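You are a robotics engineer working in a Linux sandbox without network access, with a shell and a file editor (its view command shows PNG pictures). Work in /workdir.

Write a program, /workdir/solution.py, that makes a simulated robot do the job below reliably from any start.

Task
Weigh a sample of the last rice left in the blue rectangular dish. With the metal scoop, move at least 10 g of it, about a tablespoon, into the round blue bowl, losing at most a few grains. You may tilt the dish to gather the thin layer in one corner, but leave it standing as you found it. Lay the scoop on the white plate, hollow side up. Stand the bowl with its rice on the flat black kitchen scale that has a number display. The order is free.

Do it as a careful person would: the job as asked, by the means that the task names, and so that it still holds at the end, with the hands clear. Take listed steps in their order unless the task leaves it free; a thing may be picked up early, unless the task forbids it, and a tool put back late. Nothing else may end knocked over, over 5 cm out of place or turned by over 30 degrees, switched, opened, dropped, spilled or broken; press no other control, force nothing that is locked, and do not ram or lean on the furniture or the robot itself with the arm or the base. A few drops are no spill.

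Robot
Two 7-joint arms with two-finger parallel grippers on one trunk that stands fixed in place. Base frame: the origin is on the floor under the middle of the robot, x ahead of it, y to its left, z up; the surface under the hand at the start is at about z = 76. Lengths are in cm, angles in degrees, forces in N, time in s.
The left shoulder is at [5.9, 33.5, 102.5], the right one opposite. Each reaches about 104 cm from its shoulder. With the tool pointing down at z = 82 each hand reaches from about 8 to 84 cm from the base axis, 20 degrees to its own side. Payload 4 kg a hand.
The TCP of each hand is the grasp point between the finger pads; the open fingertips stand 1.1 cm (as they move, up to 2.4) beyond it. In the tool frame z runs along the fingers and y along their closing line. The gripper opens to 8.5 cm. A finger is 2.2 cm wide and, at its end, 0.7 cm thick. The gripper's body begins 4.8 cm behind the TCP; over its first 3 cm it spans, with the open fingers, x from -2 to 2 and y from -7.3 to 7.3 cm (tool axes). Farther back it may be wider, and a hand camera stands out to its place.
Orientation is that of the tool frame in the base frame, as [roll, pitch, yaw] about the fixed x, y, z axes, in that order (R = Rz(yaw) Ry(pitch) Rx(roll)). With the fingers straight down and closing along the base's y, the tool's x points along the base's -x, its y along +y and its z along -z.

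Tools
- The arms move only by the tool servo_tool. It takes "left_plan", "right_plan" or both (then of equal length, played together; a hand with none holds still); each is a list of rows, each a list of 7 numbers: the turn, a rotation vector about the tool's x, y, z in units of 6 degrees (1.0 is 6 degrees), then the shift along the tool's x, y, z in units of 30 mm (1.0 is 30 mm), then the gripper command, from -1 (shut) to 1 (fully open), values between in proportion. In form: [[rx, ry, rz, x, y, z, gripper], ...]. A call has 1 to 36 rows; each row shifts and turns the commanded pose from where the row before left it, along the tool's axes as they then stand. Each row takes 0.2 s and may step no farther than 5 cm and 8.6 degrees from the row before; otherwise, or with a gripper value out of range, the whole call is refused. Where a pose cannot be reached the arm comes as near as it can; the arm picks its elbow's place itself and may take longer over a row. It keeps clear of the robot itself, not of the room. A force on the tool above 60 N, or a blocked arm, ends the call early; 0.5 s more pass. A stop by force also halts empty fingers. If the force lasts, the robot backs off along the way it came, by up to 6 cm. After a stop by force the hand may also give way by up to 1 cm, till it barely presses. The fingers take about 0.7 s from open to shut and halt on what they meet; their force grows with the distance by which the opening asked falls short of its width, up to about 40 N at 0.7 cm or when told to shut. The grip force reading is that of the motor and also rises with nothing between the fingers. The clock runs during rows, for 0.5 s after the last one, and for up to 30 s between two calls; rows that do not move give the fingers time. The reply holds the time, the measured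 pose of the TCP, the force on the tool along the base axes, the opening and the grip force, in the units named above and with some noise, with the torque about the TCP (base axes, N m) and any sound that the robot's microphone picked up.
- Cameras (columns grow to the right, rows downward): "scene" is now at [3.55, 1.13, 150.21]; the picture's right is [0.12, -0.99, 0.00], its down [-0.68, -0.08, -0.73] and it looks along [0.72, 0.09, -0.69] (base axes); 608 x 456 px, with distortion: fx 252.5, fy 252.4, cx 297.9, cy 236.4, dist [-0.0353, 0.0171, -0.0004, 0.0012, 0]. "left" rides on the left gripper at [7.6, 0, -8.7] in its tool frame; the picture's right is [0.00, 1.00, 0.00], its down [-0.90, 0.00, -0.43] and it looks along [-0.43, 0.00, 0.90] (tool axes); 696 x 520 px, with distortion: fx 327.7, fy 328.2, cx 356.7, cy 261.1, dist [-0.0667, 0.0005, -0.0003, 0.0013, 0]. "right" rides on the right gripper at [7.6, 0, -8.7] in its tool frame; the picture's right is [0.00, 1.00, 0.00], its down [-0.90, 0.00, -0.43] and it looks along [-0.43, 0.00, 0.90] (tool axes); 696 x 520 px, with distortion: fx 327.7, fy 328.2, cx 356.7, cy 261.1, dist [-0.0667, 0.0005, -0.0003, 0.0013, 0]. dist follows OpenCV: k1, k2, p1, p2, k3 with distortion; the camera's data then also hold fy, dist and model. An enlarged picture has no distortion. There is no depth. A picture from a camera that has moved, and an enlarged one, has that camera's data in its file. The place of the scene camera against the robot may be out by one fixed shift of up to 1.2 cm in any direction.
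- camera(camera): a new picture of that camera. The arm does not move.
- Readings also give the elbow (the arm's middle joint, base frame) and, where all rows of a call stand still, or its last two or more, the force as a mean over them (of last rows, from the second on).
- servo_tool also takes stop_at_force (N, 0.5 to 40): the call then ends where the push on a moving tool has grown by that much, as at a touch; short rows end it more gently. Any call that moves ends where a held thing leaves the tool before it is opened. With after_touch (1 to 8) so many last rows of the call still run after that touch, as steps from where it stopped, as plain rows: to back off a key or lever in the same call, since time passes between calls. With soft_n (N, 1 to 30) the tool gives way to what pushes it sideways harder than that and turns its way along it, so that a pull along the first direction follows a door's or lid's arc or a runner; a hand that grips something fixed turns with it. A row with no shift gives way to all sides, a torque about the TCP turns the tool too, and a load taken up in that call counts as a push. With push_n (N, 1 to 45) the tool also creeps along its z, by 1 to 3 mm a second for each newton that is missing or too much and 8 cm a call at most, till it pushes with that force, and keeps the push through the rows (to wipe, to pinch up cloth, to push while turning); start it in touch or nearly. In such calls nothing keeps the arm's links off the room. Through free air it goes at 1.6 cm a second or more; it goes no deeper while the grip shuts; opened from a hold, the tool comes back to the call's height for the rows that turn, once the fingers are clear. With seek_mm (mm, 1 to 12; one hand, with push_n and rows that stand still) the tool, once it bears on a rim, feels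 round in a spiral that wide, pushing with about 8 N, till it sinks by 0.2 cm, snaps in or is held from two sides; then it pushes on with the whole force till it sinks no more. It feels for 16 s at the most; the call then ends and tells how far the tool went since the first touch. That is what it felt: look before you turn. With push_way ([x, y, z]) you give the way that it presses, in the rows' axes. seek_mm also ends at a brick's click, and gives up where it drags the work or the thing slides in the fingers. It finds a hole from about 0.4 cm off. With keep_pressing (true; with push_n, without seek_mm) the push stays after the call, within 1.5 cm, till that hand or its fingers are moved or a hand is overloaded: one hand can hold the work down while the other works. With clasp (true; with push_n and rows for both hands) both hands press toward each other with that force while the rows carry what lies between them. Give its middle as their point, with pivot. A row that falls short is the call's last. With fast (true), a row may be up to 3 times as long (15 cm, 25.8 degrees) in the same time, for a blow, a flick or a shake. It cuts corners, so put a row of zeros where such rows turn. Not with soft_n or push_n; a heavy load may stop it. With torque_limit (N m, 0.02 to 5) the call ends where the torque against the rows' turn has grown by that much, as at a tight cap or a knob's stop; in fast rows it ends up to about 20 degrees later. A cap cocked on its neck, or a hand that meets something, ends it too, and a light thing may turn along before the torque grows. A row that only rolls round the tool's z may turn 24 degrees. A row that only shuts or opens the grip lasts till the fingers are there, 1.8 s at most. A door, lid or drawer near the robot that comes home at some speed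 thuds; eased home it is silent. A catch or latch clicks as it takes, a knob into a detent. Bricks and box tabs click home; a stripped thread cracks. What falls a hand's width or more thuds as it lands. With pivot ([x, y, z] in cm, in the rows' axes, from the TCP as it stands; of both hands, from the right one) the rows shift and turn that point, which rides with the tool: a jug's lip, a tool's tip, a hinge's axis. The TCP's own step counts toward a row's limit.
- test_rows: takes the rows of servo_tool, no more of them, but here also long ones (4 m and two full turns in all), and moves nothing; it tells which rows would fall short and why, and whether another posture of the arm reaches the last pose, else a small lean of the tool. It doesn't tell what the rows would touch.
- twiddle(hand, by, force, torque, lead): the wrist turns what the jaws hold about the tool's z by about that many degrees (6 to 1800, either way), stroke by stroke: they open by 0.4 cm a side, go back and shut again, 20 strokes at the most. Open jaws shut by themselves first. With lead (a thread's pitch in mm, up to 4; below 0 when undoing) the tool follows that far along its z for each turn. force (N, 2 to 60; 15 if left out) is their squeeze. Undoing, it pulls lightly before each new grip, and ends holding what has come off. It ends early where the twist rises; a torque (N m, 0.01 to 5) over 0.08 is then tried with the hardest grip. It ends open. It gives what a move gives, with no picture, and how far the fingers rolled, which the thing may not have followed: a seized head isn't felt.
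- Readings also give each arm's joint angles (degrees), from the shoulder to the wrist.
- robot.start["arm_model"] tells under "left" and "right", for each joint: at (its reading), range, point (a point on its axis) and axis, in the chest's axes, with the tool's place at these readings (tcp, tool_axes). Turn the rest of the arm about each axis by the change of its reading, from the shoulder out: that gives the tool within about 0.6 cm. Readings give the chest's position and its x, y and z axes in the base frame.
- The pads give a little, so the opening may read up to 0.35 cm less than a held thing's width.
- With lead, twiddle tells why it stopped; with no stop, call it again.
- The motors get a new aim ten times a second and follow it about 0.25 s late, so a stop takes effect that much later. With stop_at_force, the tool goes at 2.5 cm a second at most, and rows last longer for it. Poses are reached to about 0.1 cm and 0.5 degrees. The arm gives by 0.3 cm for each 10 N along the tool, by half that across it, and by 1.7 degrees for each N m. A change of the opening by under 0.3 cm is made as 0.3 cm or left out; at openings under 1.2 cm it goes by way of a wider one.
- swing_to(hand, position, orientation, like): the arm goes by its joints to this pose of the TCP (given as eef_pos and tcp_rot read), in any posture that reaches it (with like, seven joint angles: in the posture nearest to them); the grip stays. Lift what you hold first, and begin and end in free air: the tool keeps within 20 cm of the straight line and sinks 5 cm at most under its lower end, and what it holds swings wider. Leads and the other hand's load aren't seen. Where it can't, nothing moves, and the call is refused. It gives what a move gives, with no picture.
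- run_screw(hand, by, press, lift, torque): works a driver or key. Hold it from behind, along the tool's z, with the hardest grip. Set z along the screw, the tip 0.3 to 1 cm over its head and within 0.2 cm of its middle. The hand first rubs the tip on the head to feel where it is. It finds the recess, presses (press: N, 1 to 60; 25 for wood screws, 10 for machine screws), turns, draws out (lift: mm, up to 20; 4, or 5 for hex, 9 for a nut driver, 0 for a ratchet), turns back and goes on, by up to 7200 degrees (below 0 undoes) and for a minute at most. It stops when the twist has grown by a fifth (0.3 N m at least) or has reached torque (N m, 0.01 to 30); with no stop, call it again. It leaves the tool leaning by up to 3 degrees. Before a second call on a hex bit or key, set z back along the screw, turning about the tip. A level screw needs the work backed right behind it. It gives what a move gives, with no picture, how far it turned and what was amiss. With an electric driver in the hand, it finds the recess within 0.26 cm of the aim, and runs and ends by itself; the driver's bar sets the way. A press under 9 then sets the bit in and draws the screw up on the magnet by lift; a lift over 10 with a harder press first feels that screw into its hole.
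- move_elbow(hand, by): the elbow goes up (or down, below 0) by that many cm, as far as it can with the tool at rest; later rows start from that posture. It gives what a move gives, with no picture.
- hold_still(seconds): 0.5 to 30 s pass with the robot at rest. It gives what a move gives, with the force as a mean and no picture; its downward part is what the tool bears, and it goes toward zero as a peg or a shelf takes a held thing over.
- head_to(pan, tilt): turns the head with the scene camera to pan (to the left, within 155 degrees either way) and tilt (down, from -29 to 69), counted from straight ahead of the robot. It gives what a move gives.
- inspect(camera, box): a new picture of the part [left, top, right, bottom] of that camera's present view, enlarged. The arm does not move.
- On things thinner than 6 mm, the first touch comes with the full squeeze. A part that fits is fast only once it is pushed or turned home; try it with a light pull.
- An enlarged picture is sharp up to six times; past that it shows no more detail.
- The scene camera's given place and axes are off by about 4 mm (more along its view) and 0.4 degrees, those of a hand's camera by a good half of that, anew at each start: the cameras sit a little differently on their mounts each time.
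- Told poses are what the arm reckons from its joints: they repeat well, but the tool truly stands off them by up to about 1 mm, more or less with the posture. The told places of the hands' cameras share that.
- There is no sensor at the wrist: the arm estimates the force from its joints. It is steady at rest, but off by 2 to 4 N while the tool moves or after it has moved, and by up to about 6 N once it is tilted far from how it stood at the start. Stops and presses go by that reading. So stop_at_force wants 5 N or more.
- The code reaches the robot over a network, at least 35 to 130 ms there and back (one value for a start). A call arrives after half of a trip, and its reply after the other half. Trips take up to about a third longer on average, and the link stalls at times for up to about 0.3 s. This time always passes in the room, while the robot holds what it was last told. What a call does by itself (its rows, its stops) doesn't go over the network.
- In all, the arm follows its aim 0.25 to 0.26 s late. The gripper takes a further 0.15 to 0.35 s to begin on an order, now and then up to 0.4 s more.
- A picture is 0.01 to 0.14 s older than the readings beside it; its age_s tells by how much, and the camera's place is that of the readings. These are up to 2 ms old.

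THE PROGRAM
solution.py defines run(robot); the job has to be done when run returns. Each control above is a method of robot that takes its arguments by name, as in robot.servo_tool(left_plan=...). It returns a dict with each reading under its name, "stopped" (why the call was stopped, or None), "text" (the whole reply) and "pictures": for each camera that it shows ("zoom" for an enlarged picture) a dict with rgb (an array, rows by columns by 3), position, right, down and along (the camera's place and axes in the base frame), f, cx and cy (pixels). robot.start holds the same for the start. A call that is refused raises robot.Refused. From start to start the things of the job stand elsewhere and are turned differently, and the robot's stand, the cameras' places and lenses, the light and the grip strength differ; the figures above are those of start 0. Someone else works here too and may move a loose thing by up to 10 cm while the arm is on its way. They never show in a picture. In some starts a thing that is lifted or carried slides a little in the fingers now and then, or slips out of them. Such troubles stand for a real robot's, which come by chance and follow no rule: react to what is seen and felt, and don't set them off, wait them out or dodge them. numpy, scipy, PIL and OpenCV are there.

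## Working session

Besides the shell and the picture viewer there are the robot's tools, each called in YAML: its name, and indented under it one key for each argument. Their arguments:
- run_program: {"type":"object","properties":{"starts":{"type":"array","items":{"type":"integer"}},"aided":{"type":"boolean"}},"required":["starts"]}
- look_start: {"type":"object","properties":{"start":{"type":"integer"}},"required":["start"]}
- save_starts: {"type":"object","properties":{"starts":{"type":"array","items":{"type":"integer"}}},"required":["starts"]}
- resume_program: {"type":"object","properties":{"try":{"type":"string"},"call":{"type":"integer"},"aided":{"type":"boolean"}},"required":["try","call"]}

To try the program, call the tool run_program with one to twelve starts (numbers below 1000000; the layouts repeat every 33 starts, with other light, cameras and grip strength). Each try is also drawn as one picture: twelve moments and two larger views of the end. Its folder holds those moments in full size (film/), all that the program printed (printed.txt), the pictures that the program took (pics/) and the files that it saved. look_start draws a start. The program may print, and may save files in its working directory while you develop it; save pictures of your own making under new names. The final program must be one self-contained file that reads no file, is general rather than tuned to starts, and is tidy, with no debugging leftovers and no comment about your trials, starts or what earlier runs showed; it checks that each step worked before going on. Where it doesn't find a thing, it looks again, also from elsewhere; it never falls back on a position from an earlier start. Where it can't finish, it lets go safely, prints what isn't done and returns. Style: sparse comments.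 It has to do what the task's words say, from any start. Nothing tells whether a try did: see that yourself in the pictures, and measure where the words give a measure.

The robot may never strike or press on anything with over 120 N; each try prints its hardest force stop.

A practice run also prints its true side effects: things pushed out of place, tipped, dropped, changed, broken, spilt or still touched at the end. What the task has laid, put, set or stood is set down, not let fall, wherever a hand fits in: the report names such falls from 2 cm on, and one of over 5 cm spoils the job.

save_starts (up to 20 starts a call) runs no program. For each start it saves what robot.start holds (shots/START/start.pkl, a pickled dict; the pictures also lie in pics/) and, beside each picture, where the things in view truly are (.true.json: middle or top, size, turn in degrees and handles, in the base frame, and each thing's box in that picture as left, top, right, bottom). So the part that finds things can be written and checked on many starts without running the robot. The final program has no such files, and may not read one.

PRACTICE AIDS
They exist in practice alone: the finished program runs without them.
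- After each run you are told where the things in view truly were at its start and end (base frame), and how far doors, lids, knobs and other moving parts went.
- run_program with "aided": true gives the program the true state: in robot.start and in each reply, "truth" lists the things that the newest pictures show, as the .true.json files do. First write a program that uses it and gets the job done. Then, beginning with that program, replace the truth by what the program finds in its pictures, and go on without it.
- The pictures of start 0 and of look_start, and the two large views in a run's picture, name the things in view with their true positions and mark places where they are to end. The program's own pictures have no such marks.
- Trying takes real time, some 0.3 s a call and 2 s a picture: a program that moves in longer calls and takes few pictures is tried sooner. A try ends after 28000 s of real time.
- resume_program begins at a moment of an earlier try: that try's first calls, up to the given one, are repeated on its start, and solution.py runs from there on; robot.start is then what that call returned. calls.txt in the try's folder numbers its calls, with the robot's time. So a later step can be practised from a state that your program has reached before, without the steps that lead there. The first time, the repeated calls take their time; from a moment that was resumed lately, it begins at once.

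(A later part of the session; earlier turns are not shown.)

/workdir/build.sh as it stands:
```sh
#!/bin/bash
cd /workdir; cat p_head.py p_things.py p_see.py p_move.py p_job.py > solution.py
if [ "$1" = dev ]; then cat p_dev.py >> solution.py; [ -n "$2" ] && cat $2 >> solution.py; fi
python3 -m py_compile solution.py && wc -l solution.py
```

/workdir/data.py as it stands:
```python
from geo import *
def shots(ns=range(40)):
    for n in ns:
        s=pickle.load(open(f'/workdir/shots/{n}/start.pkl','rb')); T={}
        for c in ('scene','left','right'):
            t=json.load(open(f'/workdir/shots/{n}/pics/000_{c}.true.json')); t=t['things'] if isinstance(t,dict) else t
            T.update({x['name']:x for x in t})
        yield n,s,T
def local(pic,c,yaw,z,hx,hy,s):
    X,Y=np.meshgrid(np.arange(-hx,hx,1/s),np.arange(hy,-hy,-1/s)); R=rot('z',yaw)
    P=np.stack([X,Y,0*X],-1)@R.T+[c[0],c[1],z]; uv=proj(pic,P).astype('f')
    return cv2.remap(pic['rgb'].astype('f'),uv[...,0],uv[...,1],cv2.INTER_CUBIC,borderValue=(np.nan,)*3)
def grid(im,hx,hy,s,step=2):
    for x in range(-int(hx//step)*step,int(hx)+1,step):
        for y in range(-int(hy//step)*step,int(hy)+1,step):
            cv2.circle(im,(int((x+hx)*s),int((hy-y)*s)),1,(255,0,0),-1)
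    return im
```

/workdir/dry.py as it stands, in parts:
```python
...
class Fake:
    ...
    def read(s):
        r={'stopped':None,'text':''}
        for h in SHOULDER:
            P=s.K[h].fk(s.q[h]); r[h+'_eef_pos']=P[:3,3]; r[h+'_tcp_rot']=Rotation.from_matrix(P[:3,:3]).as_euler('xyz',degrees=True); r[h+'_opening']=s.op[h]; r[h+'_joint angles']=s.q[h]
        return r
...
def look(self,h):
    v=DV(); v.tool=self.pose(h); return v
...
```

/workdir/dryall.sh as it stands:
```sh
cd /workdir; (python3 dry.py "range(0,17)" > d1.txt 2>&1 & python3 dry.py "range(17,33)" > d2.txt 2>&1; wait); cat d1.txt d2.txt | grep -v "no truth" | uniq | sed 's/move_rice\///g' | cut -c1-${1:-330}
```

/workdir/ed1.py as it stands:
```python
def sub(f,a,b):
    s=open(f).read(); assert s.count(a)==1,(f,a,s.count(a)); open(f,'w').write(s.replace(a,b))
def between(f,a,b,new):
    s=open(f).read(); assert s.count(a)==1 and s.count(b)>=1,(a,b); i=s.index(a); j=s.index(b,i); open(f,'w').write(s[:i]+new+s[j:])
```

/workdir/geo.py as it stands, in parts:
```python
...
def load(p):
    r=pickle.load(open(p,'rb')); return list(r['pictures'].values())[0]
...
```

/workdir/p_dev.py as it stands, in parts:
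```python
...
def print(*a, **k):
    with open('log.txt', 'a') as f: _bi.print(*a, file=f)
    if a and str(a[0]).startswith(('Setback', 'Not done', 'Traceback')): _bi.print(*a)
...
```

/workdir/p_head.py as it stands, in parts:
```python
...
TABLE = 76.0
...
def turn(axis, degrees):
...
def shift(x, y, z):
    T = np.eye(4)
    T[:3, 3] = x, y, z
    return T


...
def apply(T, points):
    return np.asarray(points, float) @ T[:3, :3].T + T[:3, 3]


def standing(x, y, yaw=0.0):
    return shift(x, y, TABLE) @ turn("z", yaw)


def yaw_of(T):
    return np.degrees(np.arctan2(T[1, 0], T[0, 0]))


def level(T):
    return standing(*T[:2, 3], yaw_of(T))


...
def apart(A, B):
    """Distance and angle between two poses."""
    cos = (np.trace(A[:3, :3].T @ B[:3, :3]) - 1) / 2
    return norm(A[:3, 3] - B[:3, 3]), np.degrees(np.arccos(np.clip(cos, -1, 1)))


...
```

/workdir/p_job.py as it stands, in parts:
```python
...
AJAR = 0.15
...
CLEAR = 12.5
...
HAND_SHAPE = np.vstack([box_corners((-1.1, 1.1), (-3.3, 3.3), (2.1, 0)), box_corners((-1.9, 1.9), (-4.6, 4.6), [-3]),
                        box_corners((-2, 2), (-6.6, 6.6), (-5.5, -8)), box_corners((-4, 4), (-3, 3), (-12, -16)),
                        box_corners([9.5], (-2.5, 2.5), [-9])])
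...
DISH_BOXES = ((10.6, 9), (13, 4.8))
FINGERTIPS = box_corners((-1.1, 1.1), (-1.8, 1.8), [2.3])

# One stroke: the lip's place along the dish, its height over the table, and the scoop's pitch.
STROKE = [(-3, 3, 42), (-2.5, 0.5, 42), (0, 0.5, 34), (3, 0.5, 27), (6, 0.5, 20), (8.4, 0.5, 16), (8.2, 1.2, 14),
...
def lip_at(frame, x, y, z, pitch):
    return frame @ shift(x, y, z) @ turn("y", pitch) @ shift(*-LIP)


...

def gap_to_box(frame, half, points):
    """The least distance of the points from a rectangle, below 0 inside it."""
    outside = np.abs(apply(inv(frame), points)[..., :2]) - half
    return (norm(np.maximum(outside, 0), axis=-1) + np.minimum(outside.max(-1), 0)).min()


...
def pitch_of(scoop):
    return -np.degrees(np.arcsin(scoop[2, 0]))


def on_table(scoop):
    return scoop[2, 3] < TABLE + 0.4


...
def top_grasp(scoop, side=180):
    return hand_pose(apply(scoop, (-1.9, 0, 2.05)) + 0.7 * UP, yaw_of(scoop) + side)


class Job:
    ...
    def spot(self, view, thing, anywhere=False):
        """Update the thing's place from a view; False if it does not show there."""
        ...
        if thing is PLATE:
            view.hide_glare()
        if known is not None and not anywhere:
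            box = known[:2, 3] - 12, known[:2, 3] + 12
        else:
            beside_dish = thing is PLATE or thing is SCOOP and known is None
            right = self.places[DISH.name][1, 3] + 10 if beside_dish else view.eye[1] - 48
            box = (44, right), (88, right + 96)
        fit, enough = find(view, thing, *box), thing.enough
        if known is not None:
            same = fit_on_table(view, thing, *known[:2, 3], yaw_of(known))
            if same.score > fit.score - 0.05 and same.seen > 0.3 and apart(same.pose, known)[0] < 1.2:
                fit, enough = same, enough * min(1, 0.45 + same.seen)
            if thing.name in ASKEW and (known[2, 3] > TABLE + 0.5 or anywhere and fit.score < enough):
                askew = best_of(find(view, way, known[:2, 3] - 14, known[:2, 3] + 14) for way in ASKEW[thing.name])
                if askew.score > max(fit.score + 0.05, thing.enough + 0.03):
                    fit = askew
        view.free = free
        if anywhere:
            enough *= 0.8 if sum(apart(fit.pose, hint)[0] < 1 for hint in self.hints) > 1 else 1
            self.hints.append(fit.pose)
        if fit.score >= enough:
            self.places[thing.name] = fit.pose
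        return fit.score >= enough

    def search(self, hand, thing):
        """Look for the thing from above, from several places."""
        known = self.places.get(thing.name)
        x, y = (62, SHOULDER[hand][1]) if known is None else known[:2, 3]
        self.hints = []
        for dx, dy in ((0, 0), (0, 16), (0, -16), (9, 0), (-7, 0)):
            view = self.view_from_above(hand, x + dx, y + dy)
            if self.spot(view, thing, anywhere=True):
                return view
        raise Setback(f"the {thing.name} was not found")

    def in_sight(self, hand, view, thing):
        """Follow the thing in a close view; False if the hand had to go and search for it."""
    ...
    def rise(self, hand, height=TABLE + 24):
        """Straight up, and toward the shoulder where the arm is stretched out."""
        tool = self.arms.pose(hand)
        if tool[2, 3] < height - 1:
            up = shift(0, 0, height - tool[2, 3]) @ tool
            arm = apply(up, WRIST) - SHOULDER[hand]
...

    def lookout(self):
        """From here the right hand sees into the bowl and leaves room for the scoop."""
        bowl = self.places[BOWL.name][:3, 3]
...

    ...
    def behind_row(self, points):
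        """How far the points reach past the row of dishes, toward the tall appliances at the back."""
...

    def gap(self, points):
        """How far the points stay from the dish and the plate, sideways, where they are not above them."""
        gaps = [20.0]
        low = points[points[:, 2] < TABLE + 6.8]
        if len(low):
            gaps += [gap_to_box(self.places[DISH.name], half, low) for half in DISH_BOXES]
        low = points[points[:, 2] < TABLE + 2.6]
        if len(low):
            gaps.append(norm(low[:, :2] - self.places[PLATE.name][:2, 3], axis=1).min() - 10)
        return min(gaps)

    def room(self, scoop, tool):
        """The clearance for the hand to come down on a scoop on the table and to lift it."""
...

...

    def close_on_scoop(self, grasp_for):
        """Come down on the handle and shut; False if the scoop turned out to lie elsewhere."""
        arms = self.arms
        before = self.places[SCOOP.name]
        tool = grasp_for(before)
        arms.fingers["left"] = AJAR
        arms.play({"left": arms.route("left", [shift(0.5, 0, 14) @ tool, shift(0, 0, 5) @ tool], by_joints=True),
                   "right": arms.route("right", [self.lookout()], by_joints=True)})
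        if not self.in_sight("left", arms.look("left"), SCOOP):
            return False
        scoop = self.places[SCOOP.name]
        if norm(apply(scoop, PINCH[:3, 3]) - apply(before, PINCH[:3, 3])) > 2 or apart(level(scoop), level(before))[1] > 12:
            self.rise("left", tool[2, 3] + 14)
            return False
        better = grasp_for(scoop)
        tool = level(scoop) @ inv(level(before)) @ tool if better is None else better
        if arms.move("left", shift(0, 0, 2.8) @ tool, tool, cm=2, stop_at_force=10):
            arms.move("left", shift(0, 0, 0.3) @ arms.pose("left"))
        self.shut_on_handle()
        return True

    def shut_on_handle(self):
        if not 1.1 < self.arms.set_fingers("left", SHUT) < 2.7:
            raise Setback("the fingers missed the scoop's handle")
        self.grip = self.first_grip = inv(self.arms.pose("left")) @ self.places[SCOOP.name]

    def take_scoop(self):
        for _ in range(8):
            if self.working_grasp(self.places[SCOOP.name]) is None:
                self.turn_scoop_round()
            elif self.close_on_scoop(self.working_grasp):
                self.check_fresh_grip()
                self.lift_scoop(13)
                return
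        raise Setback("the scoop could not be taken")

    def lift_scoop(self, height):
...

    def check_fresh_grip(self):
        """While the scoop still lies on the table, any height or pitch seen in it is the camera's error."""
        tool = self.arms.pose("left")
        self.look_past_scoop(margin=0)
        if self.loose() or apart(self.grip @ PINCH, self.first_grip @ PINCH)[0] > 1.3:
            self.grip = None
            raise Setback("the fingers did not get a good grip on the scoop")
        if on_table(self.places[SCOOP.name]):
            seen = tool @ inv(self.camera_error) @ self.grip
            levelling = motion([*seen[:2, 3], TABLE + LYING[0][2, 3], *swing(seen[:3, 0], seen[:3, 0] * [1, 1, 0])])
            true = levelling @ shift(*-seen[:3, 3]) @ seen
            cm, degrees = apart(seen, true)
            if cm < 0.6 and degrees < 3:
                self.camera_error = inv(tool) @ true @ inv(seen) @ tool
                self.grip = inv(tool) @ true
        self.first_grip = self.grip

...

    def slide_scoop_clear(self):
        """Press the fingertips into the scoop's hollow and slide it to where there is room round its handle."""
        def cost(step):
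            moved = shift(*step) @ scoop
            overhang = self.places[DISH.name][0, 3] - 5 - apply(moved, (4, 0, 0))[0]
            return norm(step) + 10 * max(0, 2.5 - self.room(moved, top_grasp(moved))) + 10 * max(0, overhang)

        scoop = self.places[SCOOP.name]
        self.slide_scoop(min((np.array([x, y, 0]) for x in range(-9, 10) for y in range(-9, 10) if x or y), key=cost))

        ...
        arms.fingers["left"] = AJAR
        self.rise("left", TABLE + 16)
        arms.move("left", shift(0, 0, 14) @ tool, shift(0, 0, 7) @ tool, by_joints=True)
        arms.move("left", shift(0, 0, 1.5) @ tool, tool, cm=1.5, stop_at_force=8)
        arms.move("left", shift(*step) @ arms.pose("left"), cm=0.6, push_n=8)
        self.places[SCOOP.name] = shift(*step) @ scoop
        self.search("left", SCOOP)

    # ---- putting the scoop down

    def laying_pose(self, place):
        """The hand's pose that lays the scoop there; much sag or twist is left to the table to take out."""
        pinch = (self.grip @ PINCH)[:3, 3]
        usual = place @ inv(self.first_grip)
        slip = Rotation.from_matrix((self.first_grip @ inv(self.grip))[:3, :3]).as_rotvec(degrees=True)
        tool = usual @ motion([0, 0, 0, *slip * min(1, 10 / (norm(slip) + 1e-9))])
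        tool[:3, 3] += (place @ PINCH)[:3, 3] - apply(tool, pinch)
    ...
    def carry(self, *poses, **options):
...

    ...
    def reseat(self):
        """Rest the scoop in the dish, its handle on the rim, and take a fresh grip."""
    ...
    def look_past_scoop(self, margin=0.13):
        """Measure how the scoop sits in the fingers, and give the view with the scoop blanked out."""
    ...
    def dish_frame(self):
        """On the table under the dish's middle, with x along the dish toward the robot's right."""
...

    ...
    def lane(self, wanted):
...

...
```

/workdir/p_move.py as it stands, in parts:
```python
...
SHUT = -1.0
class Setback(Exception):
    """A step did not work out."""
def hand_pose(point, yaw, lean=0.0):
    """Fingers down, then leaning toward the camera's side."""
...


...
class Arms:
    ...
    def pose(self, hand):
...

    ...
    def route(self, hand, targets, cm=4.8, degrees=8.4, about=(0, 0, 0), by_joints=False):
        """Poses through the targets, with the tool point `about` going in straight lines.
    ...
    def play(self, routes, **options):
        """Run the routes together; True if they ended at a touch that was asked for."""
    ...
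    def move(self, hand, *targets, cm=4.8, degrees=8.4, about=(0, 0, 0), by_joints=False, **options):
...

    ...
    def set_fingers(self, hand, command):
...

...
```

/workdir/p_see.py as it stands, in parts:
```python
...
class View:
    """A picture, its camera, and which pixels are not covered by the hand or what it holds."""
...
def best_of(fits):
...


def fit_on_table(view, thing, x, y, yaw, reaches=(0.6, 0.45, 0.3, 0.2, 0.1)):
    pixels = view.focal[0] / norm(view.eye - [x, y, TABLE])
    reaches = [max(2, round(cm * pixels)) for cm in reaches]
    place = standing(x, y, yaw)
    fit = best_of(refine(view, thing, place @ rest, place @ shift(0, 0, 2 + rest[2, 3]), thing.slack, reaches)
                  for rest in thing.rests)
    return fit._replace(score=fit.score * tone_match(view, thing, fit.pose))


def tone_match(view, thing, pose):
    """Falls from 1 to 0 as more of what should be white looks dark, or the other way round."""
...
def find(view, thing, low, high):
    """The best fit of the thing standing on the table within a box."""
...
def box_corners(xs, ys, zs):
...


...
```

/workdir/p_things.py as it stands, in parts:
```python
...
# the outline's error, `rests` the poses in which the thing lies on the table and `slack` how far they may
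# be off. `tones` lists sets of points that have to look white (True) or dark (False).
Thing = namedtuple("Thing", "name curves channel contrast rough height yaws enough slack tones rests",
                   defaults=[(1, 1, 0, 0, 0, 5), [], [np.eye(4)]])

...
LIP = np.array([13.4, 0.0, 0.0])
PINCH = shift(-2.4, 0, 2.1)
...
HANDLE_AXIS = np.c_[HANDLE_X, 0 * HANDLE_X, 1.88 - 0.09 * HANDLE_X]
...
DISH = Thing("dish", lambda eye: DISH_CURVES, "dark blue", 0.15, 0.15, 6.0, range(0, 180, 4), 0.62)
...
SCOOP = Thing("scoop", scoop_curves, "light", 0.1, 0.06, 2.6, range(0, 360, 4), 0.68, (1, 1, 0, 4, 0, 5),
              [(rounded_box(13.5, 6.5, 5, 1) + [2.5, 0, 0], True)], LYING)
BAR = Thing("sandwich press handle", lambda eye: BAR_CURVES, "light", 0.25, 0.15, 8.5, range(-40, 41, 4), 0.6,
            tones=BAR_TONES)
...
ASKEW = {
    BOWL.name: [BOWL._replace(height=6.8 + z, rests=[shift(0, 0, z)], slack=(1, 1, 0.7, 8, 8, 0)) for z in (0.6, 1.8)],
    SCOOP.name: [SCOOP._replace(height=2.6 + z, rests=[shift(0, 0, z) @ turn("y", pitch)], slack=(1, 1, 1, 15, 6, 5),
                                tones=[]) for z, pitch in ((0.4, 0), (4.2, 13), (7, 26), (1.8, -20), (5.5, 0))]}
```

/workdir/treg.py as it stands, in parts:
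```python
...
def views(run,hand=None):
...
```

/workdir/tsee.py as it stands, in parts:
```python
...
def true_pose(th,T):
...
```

View /workdir/v/a.png

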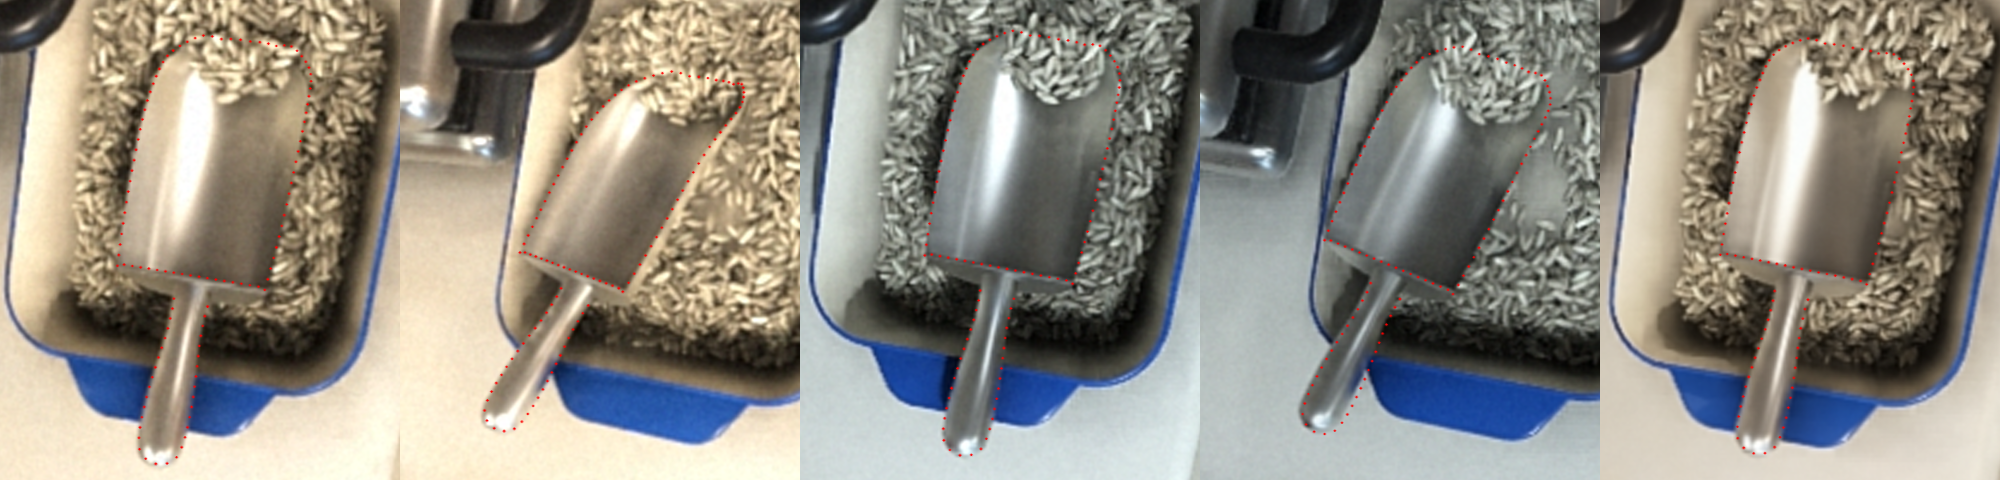

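```bash
cd /workdir && cat > t15.py <<'E'
from treg import *
exec(open('p_move.py').read()); exec(open('p_job.py').read())
data=pickle.load(open('indish.pkl','rb'))
for run,n,p,free,T in data:
    if n==47: continue
    v=View(p); v.free=free.copy(); t=T['flour scoop']; c=np.array(t['centre']); d=T['oven dish']
    F=standing(*d['centre'][:2],d['yaw']-180); o=apply(F,(-6,0,0))[:2]; y0=int(yaw_of(F))
    out='%s %d'%(run,n)
    for rolls,h in (((0,),6.0),((-10,10),6.0),((-12,0,12),6.5)):
        way=SCOOP._replace(height=h,rests=[shift(0,0,3.7)@turn('y',12.5)@turn('x',r) for r in sorted(rolls,key=abs)],yaws=range(y0-32,y0+33,4),slack=(1,1,0.3,8,3,5),tones=[])
        t0=time.process_time(); f=find(v,way,o-7,o+7); e=apply(f.pose,(2.25,0,2.1))-c
        out+=' | %.2f %s %.1fs'%(f.score,e,time.process_time()-t0)
    print(out)
E
python3 t15.py; python3 - <<'E'
import sys; sys.path.insert(0,'/workdir')
from data import shots
import numpy as np
r=[(n,round(T['flour scoop']['centre'][0]-T['oven dish']['centre'][0],1),T['oven dish']['centre'][0],round(T['side plate']['centre'][0]-T['oven dish']['centre'][0],1)) for n,s,T in shots() if n<33 and 'side plate' in T and 'flour scoop' in T]
print(r)
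E
```

```text
022:111 39 | 0.79 [0.  1.  0.1] 0.4s | 0.86 [ 0.1 -0.6 -0. ] 0.8s | 0.92 [ 0.2 -0.1 -0.1] 1.3s
022:111 45 | 0.84 [ 0.3 -0.1  0. ] 0.4s | 0.84 [ 0.3 -0.1 -0. ] 0.8s | 0.85 [ 0.3 -0.1 -0. ] 1.3s
022:111 56 | 0.76 [ 0.1 -0.1 -0. ] 0.4s | 0.83 [ 0.   0.  -0.1] 0.8s | 0.83 [ 0.   0.  -0.1] 1.3s
022:111 65 | 0.75 [0.2 0.7 0.1] 0.5s | 0.81 [0.3 0.5 0.1] 0.8s | 0.81 [0.3 0.5 0.1] 1.2s
022:18 57 | 0.66 [ 2.4  0.5 -0.1] 0.4s | 0.86 [-0.2 -0.6 -0.1] 0.8s | 0.85 [-0.3 -0.6 -0.1] 1.2s
022:18 63 | 0.88 [-0.5 -0.4  0.1] 0.4s | 0.88 [-0.4 -0.4  0.1] 0.7s | 0.88 [-0.4 -0.4  0.1] 1.1s
022:18 69 | 0.91 [-0.5 -0.4  0. ] 0.4s | 0.90 [-0.3 -0.5  0. ] 0.8s | 0.91 [-0.5 -0.4 -0. ] 1.1s
022:18 77 | 0.83 [-0.4 -0.4  0.1] 0.4s | 0.87 [-0.4 -0.2 -0. ] 0.8s | 0.88 [-0.4 -0.2  0. ] 1.2s
022:18 88 | 0.91 [-0.1 -0.4 -0. ] 0.4s | 0.93 [-0.  -0.4 -0.1] 0.7s | 0.92 [-0.  -0.4  0. ] 1.1s
022:18 102 | 0.82 [-0.2 -0.4  0.2] 0.4s | 0.81 [ 0.  -0.4  0.2] 0.8s | 0.80 [ 0.  -0.4  0.2] 1.1s
022:6 56 | 0.92 [-0.1 -0.4  0. ] 0.4s | 0.92 [-0.  -0.4  0. ] 0.8s | 0.92 [-0.  -0.4  0.1] 1.2s
022:6 62 | 0.86 [-0.  -0.2  0. ] 0.4s | 0.88 [ 0.  -0.3  0. ] 0.8s | 0.87 [ 0.  -0.3  0. ] 1.2s
022:6 64 | 0.83 [-0.2  0.4  0.3] 0.4s | 0.76 [-0.2  0.5  0.2] 0.8s | 0.87 [-0.2 -0.1  0.1] 1.3s
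022:6 76 | 0.82 [ 0.1 -0.4  0.3] 0.5s | 0.81 [-0.  -0.4  0.4] 0.9s | 0.82 [ 0.1 -0.4  0.2] 1.3s
022:6 85 | 0.83 [ 0.1 -0.3  0.5] 0.4s | 0.79 [ 0.2 -0.3  0.4] 0.8s | 0.80 [ 0.2 -0.4  0.4] 1.2s
[(0, 2.8, 59.0, 3.5), (1, 6.0, 59.0, 1.5), (2, 4.1, 59.0, 4.2), (3, 1.0, 59.0, -0.1), (4, 2.9, 67.1, 7.0), (5, 4.8, 59.0, 1.2), (6, 1.0, 59.0, 5.5), (7, 1.0, 59.0, -0.1), (8, 1.0, 59.0, -0.6), (9, -3.4, 59.0, 3.0), (10, 0.7, 59.3, -3.9), (11, 1.0, 59.0, 0.9), (12, 1.0, 59.0, -1.9), (13, 1.0, 59.0, 1.4), (14, 1.0, 59.0, -1.8), (15, 5.2, 59.0, 0.5), (16, 1.0, 59.0, -1.0), (17, 5.5, 61.0, 5.2), (18, 3.0, 59.0, -0.9), (19, 1.0, 59.0, 2.7), (20, 2.3, 59.0, 4.0), (21, 1.0, 59.0, -1.3), (22, 1.0, 59.0, 4.8), (23, 1.0, 59.0, 6.1), (24, -2.2, 59.0, -1.7), (25, 1.0, 59.0, -0.5), (26, 1.0, 59.0, 3.9), (27, 1.0, 64.0, 1.8), (28, 1.0, 59.0, 2.1), (29, 1.0, 59.0, 0.3), (30, 1.8, 64.0, 6.3), (31, 2.3, 59.0, -1.2), (32, 0.1, 59.0, 0.1)]
```

```bash
cd /workdir && mkdir -p bak022 && cp p_*.py bak022/ && cat ed1.py && cat > e2.py <<'E'
exec(open('/workdir/ed1.py').read())
sub('p_head.py' if 'Thing = ' in open('p_head.py').read() else 'p_things.py',
'''# be off. `tones` lists sets of points that have to look white (True) or dark (False).
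Thing = namedtuple("Thing", "name curves channel contrast rough height yaws enough slack tones rests",
                   defaults=[(1, 1, 0, 0, 0, 5), [], [np.eye(4)]])''',
'''# be off. `tones` lists sets of points that have to look white (True) or dark (False), and possible(pose)
# rules out poses that the thing cannot have.
Thing = namedtuple("Thing", "name curves channel contrast rough height yaws enough slack tones rests possible",
                   defaults=[(1, 1, 0, 0, 0, 5), [], [np.eye(4)], lambda pose: True])''')
sub('p_things.py','''(1.8, -20), (5.5, 0))]}
''','''(1.8, -20), (5.5, 0))]}
SCOOP_IN_DISH = SCOOP._replace(height=6.5, slack=(1, 1, 0.3, 8, 3, 5), tones=[],
                               rests=[shift(0, 0, 3.7) @ turn("y", 12.5) @ turn("x", roll) for roll in (0, -12, 12)])
''')
sub('p_see.py','fit.score * tone_match(view, thing, fit.pose))','fit.score * tone_match(view, thing, fit.pose) * thing.possible(fit.pose))')
sub('p_job.py','''FINGERTIPS = box_corners((-1.1, 1.1), (-1.8, 1.8), [2.3])
''','''FINGERTIPS = box_corners((-1.1, 1.1), (-1.8, 1.8), [2.3])
SHUT_FINGERS = box_corners((-1.9, 1.9), (-2.5, 0, 2.5), [-3])
''')
sub('p_job.py','''def gap_to_box(frame, half, points):
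    """The least distance of the points from a rectangle, below 0 inside it."""
    outside = np.abs(apply(inv(frame), points)[..., :2]) - half
    return (norm(np.maximum(outside, 0), axis=-1) + np.minimum(outside.max(-1), 0)).min()
''','''def gap_to_box(frame, half, points):
    """The distance of each point from a rectangle, below 0 inside it."""
    outside = np.abs(apply(inv(frame), points)[..., :2]) - half
    return norm(np.maximum(outside, 0), axis=-1) + np.minimum(outside.max(-1), 0)
''')
sub('p_job.py','half, low) for half in DISH_BOXES]','half, low).min() for half in DISH_BOXES]')
between('p_job.py','        fit, enough = find(view, thing, *box), thing.enough','        view.free = free',
'''        if thing is SCOOP:
            thing = thing._replace(possible=self.could_lie)
        fit, enough = find(view, thing, *box), thing.enough
        if known is not None:
            same = fit_on_table(view, thing, *known[:2, 3], yaw_of(known))
            if same.score > fit.score - 0.05 and same.seen > 0.3 and apart(same.pose, known)[0] < 1.2:
                fit, enough = same, enough * min(1, 0.45 + same.seen)
            if thing.name in ASKEW and (known[2, 3] > TABLE + 0.5 or anywhere and fit.score < enough):
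                askew = self.find_askew(view, thing, known[:2, 3])
                if askew.score > max(fit.score + 0.05, thing.enough + 0.03):
                    fit = askew
''')
sub('p_job.py','''    def search(self, hand, thing):''','''    def find_askew(self, view, thing, near):
        if thing.name == SCOOP.name:
            dish = self.dish_frame() @ shift(-6, 0, 0)
            along_dish = SCOOP_IN_DISH._replace(yaws=yaw_of(dish) + np.arange(-32, 33, 4))
            fit = find(view, along_dish, dish[:2, 3] - 7, dish[:2, 3] + 7)
            if fit.score > 0.75:
                return fit
        return best_of(find(view, way._replace(possible=thing.possible), near - 14, near + 14) for way in ASKEW[thing.name])

    def could_lie(self, scoop):
        """False where the scoop would be off the table's front or would pass through the dish's wall."""
        dish = self.places[DISH.name]
        keel = apply(scoop, np.vstack([HANDLE_AXIS, np.linspace(0, 1, 14)[:, None] * LIP]))
        gaps = gap_to_box(dish, (9.5, 8), keel[keel[:, 2] < TABLE + 4.5])
        return apply(scoop, (3, 0, 0))[0] > dish[0, 3] - 10 and not (any(gaps < -1) and any(gaps > 1))

    def search(self, hand, thing):''')
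between('p_job.py','    def close_on_scoop(self, grasp_for):','    def shut_on_handle(self):',
'''    def approach_scoop(self, pose_for, height):
        """Look from that height above the hand's pose on the scoop; gives the pose, or None if the scoop lies elsewhere."""
        arms = self.arms
        before = self.places[SCOOP.name]
        tool = pose_for(before)
        arms.play({"left": arms.route("left", [shift(0.5, 0, 14) @ tool, shift(0, 0, height) @ tool], by_joints=True),
                   "right": arms.route("right", [self.lookout()], by_joints=True)})
        if not self.in_sight("left", arms.look("left"), SCOOP):
            return None
        scoop = self.places[SCOOP.name]
        if apart(scoop @ PINCH, before @ PINCH)[0] > 2 or apart(level(scoop), level(before))[1] > 12:
            self.rise("left", tool[2, 3] + 14)
            return None
        better = pose_for(scoop)
        return level(scoop) @ inv(level(before)) @ tool if better is None else better

    def close_on_scoop(self, grasp_for):
        """Come down on the handle and shut; False if the scoop turned out to lie elsewhere."""
        arms = self.arms
        arms.fingers["left"] = AJAR
        tool = self.approach_scoop(grasp_for, 5)
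        if tool is None:
            return False
        if arms.move("left", shift(0, 0, 2.8) @ tool, tool, cm=2, stop_at_force=10):
            arms.move("left", shift(0, 0, 0.3) @ arms.pose("left"))
        self.shut_on_handle()
        return True

''')
sub('p_job.py','''                self.check_fresh_grip()
                self.lift_scoop(13)
                return
''','''                self.lift_for_work()
                return
''')
sub('p_job.py','''    def check_fresh_grip(self):''','''    def lift_for_work(self):
        self.check_fresh_grip()
        self.lift_scoop(13)
        self.load = self.look_past_scoop().load

    def check_fresh_grip(self):''')
sub('p_job.py','''        self.check_fresh_grip()
        self.lift_scoop(CLEAR)
        self.load = self.look_past_scoop().load
''','''        self.lift_for_work()
''')
between('p_job.py','    def slide_scoop_clear(self):','    # ---- putting the scoop down',
'''    def pressing_pose(self, scoop):
        """Shut fingers standing in the scoop's hollow, as near its middle as the surroundings allow."""
        def merit(tool):
            return min(1.5, self.gap(apply(tool, SHUT_FINGERS)), -self.behind_row(apply(tool, HAND_SHAPE)))

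        return max((hand_pose(apply(level(scoop), (x, y, 2.4)), 100) for y in (0, -0.8, 0.8) for x in (5.5, 8, 3, 10.5)),
                   key=merit)

    def way_clear(self, scoop):
        """The shortest slide that leaves room round the scoop's handle."""
        def cost(step):
            moved = shift(*step) @ scoop
            overhang = self.places[DISH.name][0, 3] - 5 - apply(moved, (4, 0, 0))[0]
            return norm(step) + 10 * max(0, 2.5 - self.room(moved, top_grasp(moved))) + 10 * max(0, overhang)

        return min((np.array([x, y, 0]) for x in range(-9, 10) for y in range(-9, 10)), key=cost)

    def slide_scoop_clear(self):
        arms = self.arms
        arms.fingers["left"] = SHUT
        tool = self.approach_scoop(self.pressing_pose, 9)
        if tool is None:
            return
        arms.move("left", shift(0, 0, 1.5) @ tool, tool, cm=1.5, stop_at_force=8)
        if apart(arms.pose("left"), tool)[0] > 1.5:
            raise Setback("the fingers did not get into the scoop's hollow")
        slide = shift(*self.way_clear(self.places[SCOOP.name]))
        arms.move("left", slide @ arms.pose("left"), cm=0.6, push_n=8)
        self.places[SCOOP.name] = slide @ self.places[SCOOP.name]
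        self.search("left", SCOOP)

''')
E
python3 e2.py && ./build.sh && grep -n "gap_to_box\|slide_scoop" p_job.py; cat dry.py | head -80
```

```text
def sub(f,a,b):
    s=open(f).read(); assert s.count(a)==1,(f,a,s.count(a)); open(f,'w').write(s.replace(a,b))
def between(f,a,b,new):
    s=open(f).read(); assert s.count(a)==1 and s.count(b)>=1,(a,b); i=s.index(a); j=s.index(b,i); open(f,'w').write(s[:i]+new+s[j:])
1317 solution.py
35:def gap_to_box(frame, half, points):
129:        gaps = gap_to_box(dish, (9.5, 8), keel[keel[:, 2] < TABLE + 4.5])
200:            gaps += [gap_to_box(self.places[DISH.name], half, low).min() for half in DISH_BOXES]
322:            self.slide_scoop_clear()
345:    def slide_scoop_clear(self):
574:            bar = gap_to_box(self.places[BAR.name] @ shift(2.6, 0, 0), (4, 11.5), at) - 7.5
575:            dish = min(gap_to_box(self.places[DISH.name], half, at) for half in DISH_BOXES) - 7.5
576:            scale = gap_to_box(self.places[SCALE.name], (11, 8.5), at) - 5.6
import sys,pickle,numpy as np
import solution as S
from solution import *
from data import shots
from kin import Kin
np.set_printoptions(precision=1,suppress=True,linewidth=200)
def tp(th,T):
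    k={'dish':'oven dish','bowl':'cereal bowl','plate':'side plate','scale':'kitchen scale','scoop':'flour scoop','sandwich press handle':'sandwich press plate'}[th.name]
    if k not in T:
        d=np.array(T['oven dish']['centre']); print('   (no truth for',k,')')
        return standing(*(d[:2]+{'scale':(6,-48),'plate':(2,47),'sandwich press handle':(7,-14)}[th.name]))
    t=T[k]; c=t['centre']
    if th is BAR: return standing(*t['handles'][0][:2])
    if th is SCOOP: return standing(c[0],c[1],t['yaw']+180)@shift(-2.25,-0.45,0)@LYING[0]
    return standing(c[0],c[1],0 if th in (BOWL,PLATE) else t['yaw']+(90 if th is SCALE else 0))
HAND=np.vstack([HAND_SHAPE,box_corners((6,9.5),(-2.5,2.5),(-8,-11)),box_corners((-4.5,4.5),(-4.5,4.5),(-22,-31,-35))])
class Fake:
    class Refused(Exception): pass
    def __init__(s,st,T):
        s.start=st; s.T=T; s.K={h:Kin(st,h) for h in SHOULDER}; s.q={h:np.array(st[h+'_joint angles'],float) for h in SHOULDER}
        s.cmd={h:s.K[h].fk(s.q[h]) for h in SHOULDER}; s.op={h:8.5 for h in SHOULDER}; s.t=0; s.notes={}; s.pl={th.name:tp(th,T) for th in (DISH,BOWL,PLATE,SCALE,SCOOP,BAR)}
        s.start=dict(st,**s.read()); s.held={}
    def read(s):
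        r={'stopped':None,'text':''}
        for h in SHOULDER:
            P=s.K[h].fk(s.q[h]); r[h+'_eef_pos']=P[:3,3]; r[h+'_tcp_rot']=Rotation.from_matrix(P[:3,:3]).as_euler('xyz',degrees=True); r[h+'_opening']=s.op[h]; r[h+'_joint angles']=s.q[h]
        return r
    def who(s):
        f=sys._getframe(2); n=[]
        while f: 
            if isinstance(f.f_locals.get('self'),Job) and f.f_code.co_name not in('carry','attempt','carry_bowl','<genexpr>'): n.append(f.f_code.co_name)
            f=f.f_back
        return '/'.join(n[:2][::-1])
    def note(s,k,v,lo):
        if v<lo: k=(s.who(),k); s.notes[k]=min(s.notes.get(k,99),round(v,1))
    def check(s,h,P):
        sets={'hand':apply(P,HAND)}
        o='left' if h=='right' else 'right'; s.note('hands',norm(sets['hand'][:,None]-apply(s.K[o].fk(s.q[o]),HAND)[None],axis=2).min(),14)
        if h in s.held and h=='left': sets['scoop']=apply(P@s.held[h],np.vstack([SCOOP_RIM,box_corners(np.linspace(0,13,8),[0],[0])]))
        for nm,p in sets.items():
            def box(c,half,top): return max(0,0) + np.min(np.maximum(np.max(np.abs(p[:,:2]-c[:2])-half,1),p[:,2]-top))
            s.note(nm+'-table',p[:,2].min()-76,-0.3 )
            if 'slow cooker' in s.T: s.note(nm+'-cooker',box(np.array(s.T['slow cooker']['centre']),(14,17),99),1.5)
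            b=s.pl[BAR.name][:3,3]; s.note(nm+'-bar',box(b+[2,0,0],(3.4,11.5),85.9),1.2); s.note(nm+'-press',box(b+[18,0,0],(14,15),88),1.2)
            if nm=='hand':
                e=apply(s.pl['dish'],np.vstack([c for c,_ in DISH_CURVES])); d=p[:,None]-e[None]; d[...,2]=np.maximum(d[...,2],0); s.note('hand-dish',norm(d,axis=2).min(),0.6)
                if h=='left': s.note(nm+'-bowl',np.min(np.maximum(norm(p[:,:2]-s.pl['bowl'][:2,3],axis=1)-7.5,p[:,2]-82.8)),1)
    def go(s,h,plan,real):
        q=s.q[h]; P=s.K[h].fk(q); worst=0
        for r in plan:
            if real: assert norm(r[:3])*6<8.6 and norm(r[3:6])*3<=5
            P0=P; P=P@motion([*np.array(r[3:6])*3,*np.array(r[:3])*6]); n=2 if real else 10
            for k in range(1,n+1):
                q,e=s.K[h].ln(P0@motion(np.array([*np.array(r[3:6])*3,*np.array(r[:3])*6])*k/n),q,8); worst=max(worst,e)
            if real:
                s.check(h,P); s.note('bend',abs(q[5]) if abs(q[4])>50 else 99,15); s.note('j5 left',175-abs(q[4]),75); s.note('j4 left',145-q[3],1); s.note('j7 left',175-abs(q[6]),3)
        return q,worst
    def test_rows(s,**k):
        (n,p),=k.items(); assert len(p)<=36
        return {'text':'every row is in reach' if s.go(n[:-5],p,False)[1]<0.5 else 'no'}
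    def swing_to(s,hand,position,orientation,like):
        s.q[hand]=np.array(like); s.t+=3
        return s.read()
    def servo_tool(s,**k):
        for h in SHOULDER:
            p=k.get(h+'_plan')
            if p:
                assert len(p)<=36
                s.q[h],e=s.go(h,p,True); s.note('reach',-e,-0.4); g=p[-1][6]; nm={'left':'scoop','right':'bowl'}[h]; P=s.K[h].fk(s.q[h])
                if g==-1 and h not in s.held: s.held[h]=inv(P)@s.pl[nm]
                if h in s.held: s.pl[nm]=P@s.held[h]
                if g!=-1: s.held.pop(h,None)
                s.op[h]=(2.05 if h=='left' else 1.15) if g==-1 else 4.25*(g+1)
                if V: print(s.who(),h,len(p),P[:3,3],s.q[h].round(),round(e,1))
        s.t+=0.2*max(len(p) for n,p in k.items() if n.endswith('plan'))+0.6
        return s.read()
class DV:
    def hide(s,*a): pass
def look(self,h):
    v=DV(); v.tool=self.pose(h); return v
```

```bash
cd /workdir && cat > t16.py <<'E'
from treg import *
exec(open('p_move.py').read()); exec(open('p_job.py').read())
def job(T,known):
    j=Job.__new__(Job); j.places={'dish':true_pose(DISH,T),'scoop':known}; j.hints=[]
    b=true_pose(BAR,T)
    if b is not None: j.places[BAR.name]=b
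    return j
data=pickle.load(open('indish.pkl','rb'))
for run,n,p,free,T in data:
    v=View(p); v.free=free.copy(); t=T['flour scoop']; c=np.array(t['centre'])
    j=job(T,standing(c[0]+1,c[1]+3,-90)@shift(0,0,1)); t0=time.process_time(); ok=j.spot(v,SCOOP,True)
    print(run,n,ok,apply(j.places['scoop'],(2.25,0,2.1))-c,'%.1fs'%(time.process_time()-t0))
print('scoop on the table, flagged as lost')
for run,ns in {'019:84':(14,30),'019:90':(24,),'021:122':(14,56),'021:88':(12,),'021:130':(9,),'022:122':(10,),'022:18':(10,),'022:111':(10,),'022:6':(10,),'020:99':(46,),'020:122':(36,38)}.items():
    for v in views(run,'left'):
        if v.n in ns:
            t=v.T['flour scoop']; c=np.array(t['centre']); j=job(v.T,standing(c[0]+1,c[1]-3,t['yaw']+180)@shift(0,0,1))
            d=j.dish_frame()@shift(-6,0,0); f=find(v,SCOOP_IN_DISH._replace(yaws=yaw_of(d)+np.arange(-32,33,4)),d[:2,3]-7,d[:2,3]+7)
            ok=j.spot(v,SCOOP,True); print(run,v.n,ok,apply(j.places['scoop'],(2.25,0,2.1))-c,'z %.1f pitch %.0f'%(j.places['scoop'][2,3],pitch_of(j.places['scoop'])),'false in-dish %.2f'%f.score)
E
python3 t16.py; sed -n 80,140p dry.py
```

```text
022:111 39 True [ 0.2 -0.1 -0.1] 2.1s
022:111 45 True [ 0.3 -0.1 -0. ] 2.1s
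022:111 47 False [ 1.   0.8 -2.2] 4.5s
022:111 56 True [ 0.   0.  -0.1] 2.0s
022:111 65 True [0.3 0.5 0.1] 1.9s
022:18 57 True [-0.3 -0.6 -0.1] 2.1s
022:18 63 True [-0.4 -0.4  0.1] 2.1s
022:18 69 True [-0.5 -0.4 -0. ] 2.1s
022:18 77 False [ 1.   0.8 -2.1] 4.8s
022:18 88 True [-0.  -0.4  0. ] 2.0s
022:18 102 True [ 0.  -0.4  0.2] 2.0s
022:6 56 True [-0.  -0.4  0.1] 2.1s
022:6 62 True [ 0.  -0.3  0. ] 1.9s
022:6 64 True [-0.2 -0.1  0.1] 2.1s
022:6 76 True [ 0.1 -0.4  0.2] 2.0s
022:6 85 True [ 0.2 -0.4  0.4] 2.0s
scoop on the table, flagged as lost
019:84 14 True [ 0.4 -0.1 -0. ] z 76.0 pitch -0 false in-dish 0.48
019:84 30 True [ 0.1 -0.9  0. ] z 76.0 pitch -0 false in-dish 0.42
019:90 24 True [-0.1 -0.7  0. ] z 76.0 pitch 0 false in-dish 0.12
021:122 14 True [ 0.7 -1.3 -0. ] z 76.0 pitch 0 false in-dish 0.58
021:122 56 True [ 0.8 -1.1 -0.7] z 76.0 pitch 0 false in-dish 0.00
021:88 12 True [ 0.  -0.7 -0. ] z 76.0 pitch -0 false in-dish 0.62
021:130 9 True [ 0.3 -0.1 -0. ] z 76.0 pitch 0 false in-dish 0.31
022:122 10 True [ 0.5 -0.8  0.1] z 76.0 pitch -0 false in-dish 0.63
022:18 10 True [-0.1  0.  -0. ] z 76.0 pitch 0 false in-dish 0.59
022:111 10 True [ 0.5 -0.6  0. ] z 76.0 pitch -0 false in-dish 0.41
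022:6 10 True [ 0.4 -0.5 -0. ] z 76.0 pitch 0 false in-dish 0.40
020:99 46 True [ 0.7 -0.3 -0.8] z 76.0 pitch -0 false in-dish 0.00
020:122 36 True [16.6  5.6 -0.1] z 83.1 pitch 26 false in-dish 0.60
020:122 38 True [21.3 11.3 -6. ] z 76.0 pitch 0 false in-dish 0.64
    v=DV(); v.tool=self.pose(h); return v
def spot(self,view,th,anywhere=False):
    self.places[th.name]=self.robot.pl[th.name]; return True
Arms.look=look; Arms.enlarge=lambda *a:DV(); Job.spot=spot
S.fit_held_scoop=S.fit_held_bowl=lambda v,e,*a:Fit(e,0.9,1)
def ga(v,f,hx,*a): return 45 if hx==7 else 9 if f[2,2]>0 else 0
S.grain_area=ga
V=len(sys.argv)>2
for n,st,T in shots(eval(sys.argv[1])):
    f=Fake(st,T)
    if MOVE:=__import__('os').environ.get('MOVE'):
        nm,dx,dy=MOVE.split(','); f.pl[nm]=shift(float(dx),float(dy),0)@f.pl[nm]
    print('==',n,'scoop',f.pl['scoop'][:2,3],round(yaw_of(f.pl['scoop'])),'dish',f.pl['dish'][:2,3],'bowl',f.pl['bowl'][:2,3],'plate',f.pl['plate'][:2,3],'bar',f.pl[BAR.name][:2,3],flush=True)
    run(f); print('   t=%.0f'%f.t,'; '.join('%s %s %s'%(*k,v) for k,v in f.notes.items()),flush=True)
```

```bash
cd /workdir && cat > x2.py <<'E'

_survey, _dig, _way = Job.survey, Job.dig, Job.way_clear
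def _once(self, sc):
    Job.way_clear = _way; self.slid = True
    c = apply(sc, (2.3, 0, 0)); d = self.places[DISH.name][:3, 3]; yaw = yaw_of(sc)
    step = (d[0] - 1 - c[0], d[1] + 14 - c[1], 0) if abs(yaw) < 12 else (d[0] + 7 - c[0], 0, 0) if abs(yaw) > 140 else (0, -1, 0)
    print('EXPERIMENT slide', step)
    return np.array(step, float)
def _sv(self):
    _survey(self)
    Job.way_clear = _once; self.slid = False
    for _ in range(4):
        if not self.slid: self.slide_scoop_clear()
def _dg(self):
    _dig(self)
    if self.strokes == 1 and not hasattr(self, 'x1'):
        self.x1 = 1; print('EXPERIMENT reseat'); self.reseat()
    elif self.strokes == 2 and not hasattr(self, 'x2'):
        self.x2 = 1; print('EXPERIMENT drop')
        self.carry(lip_at(self.dish_frame(), 7.6, self.lane(-0.5), 4, 13), cm=2)
        self.arms.set_fingers("left", -0.3); self.arms.fingers["left"] = SHUT
        self.arms.move("left", shift(0, 0, 6) @ self.arms.pose("left"))
        raise Setback('dropped on purpose')
Job.survey, Job.dig = _sv, _dg
_LIMIT = 300
E
./build.sh && bash dryall.sh 2>&1 | tail -70 | cut -c1-200 | grep -v '^==' | sort | uniq -c | sort -rn | head -20
```

```text
1317 solution.py
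      6 Setback: a pose was out of reach.
      4    t=86 
      3 Not done: moving 10 g of rice into the bowl.
      3 Not done: laying the scoop on the plate.
      2    t=87 
      1    t=94 pour/hover j5 left 52.6; pour/tip_out j5 left 33.7; pour/tip_out j7 left 0.0; pour/tip_out reach -9.8; search/view_from_above reach -1.0
      1    t=92 pour/tip_out scoop-bar 1.1; pour/tip_out j5 left 73.4; lay_scoop/hover bend 2.6; search/view_from_above bend 2.7
      1    t=90 pour/hover bend 2.0
      1    t=89 pour/tip_out bend 9.7; pour/tip_out j5 left 27.9; lay_scoop/hover bend 4.0; lay_scoop/put_scoop_down bend 14.9; search/view_from_above bend 1.7
      1    t=89 pour/hover bend 4.0
      1    t=89 pour/hover bend 2.9
      1    t=89 pour/hover bend 2.6
      1    t=89 pour/hover bend 2.4
      1    t=89 pour/hover bend 0.8
      1    t=89 lay_scoop/hover bend 1.5; lay_scoop/put_scoop_down bend 1.2; search/view_from_above bend 14.8
      1    t=89 
      1    t=88 pour/hover bend 10.0
      1    t=88 lay_scoop/put_scoop_down bend 9.9
      1    t=87 lay_scoop/hover bend 4.4; lay_scoop/put_scoop_down bend 0.4
      1    t=225 pour/hover j5 left 20.9; pour/tip_out j5 left 10.6; pour/tip_out j7 left 0.0; pour/tip_out reach -11.5; regroup j7 left 0.0; regroup/rise j7 left 0.0; regroup/rise bend 7.8; pour/hover bend 9
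```

```bash
cd /workdir && python3 - <<'E'
exec(open('/workdir/ed1.py').read())
sub('p_job.py','''        self.lift_scoop(13)
        self.load = self.look_past_scoop().load
''','''        self.lift_scoop(13)
        if not on_table(self.places[SCOOP.name]):
            self.load = self.look_past_scoop().load
''')
E
./build.sh && bash dryall.sh 2>&1 | grep -v '^==' | grep -c 'Setback\|Not done\|Error'; ./build.sh dev x2.py
```

```text
1318 solution.py
0
1411 solution.py
```

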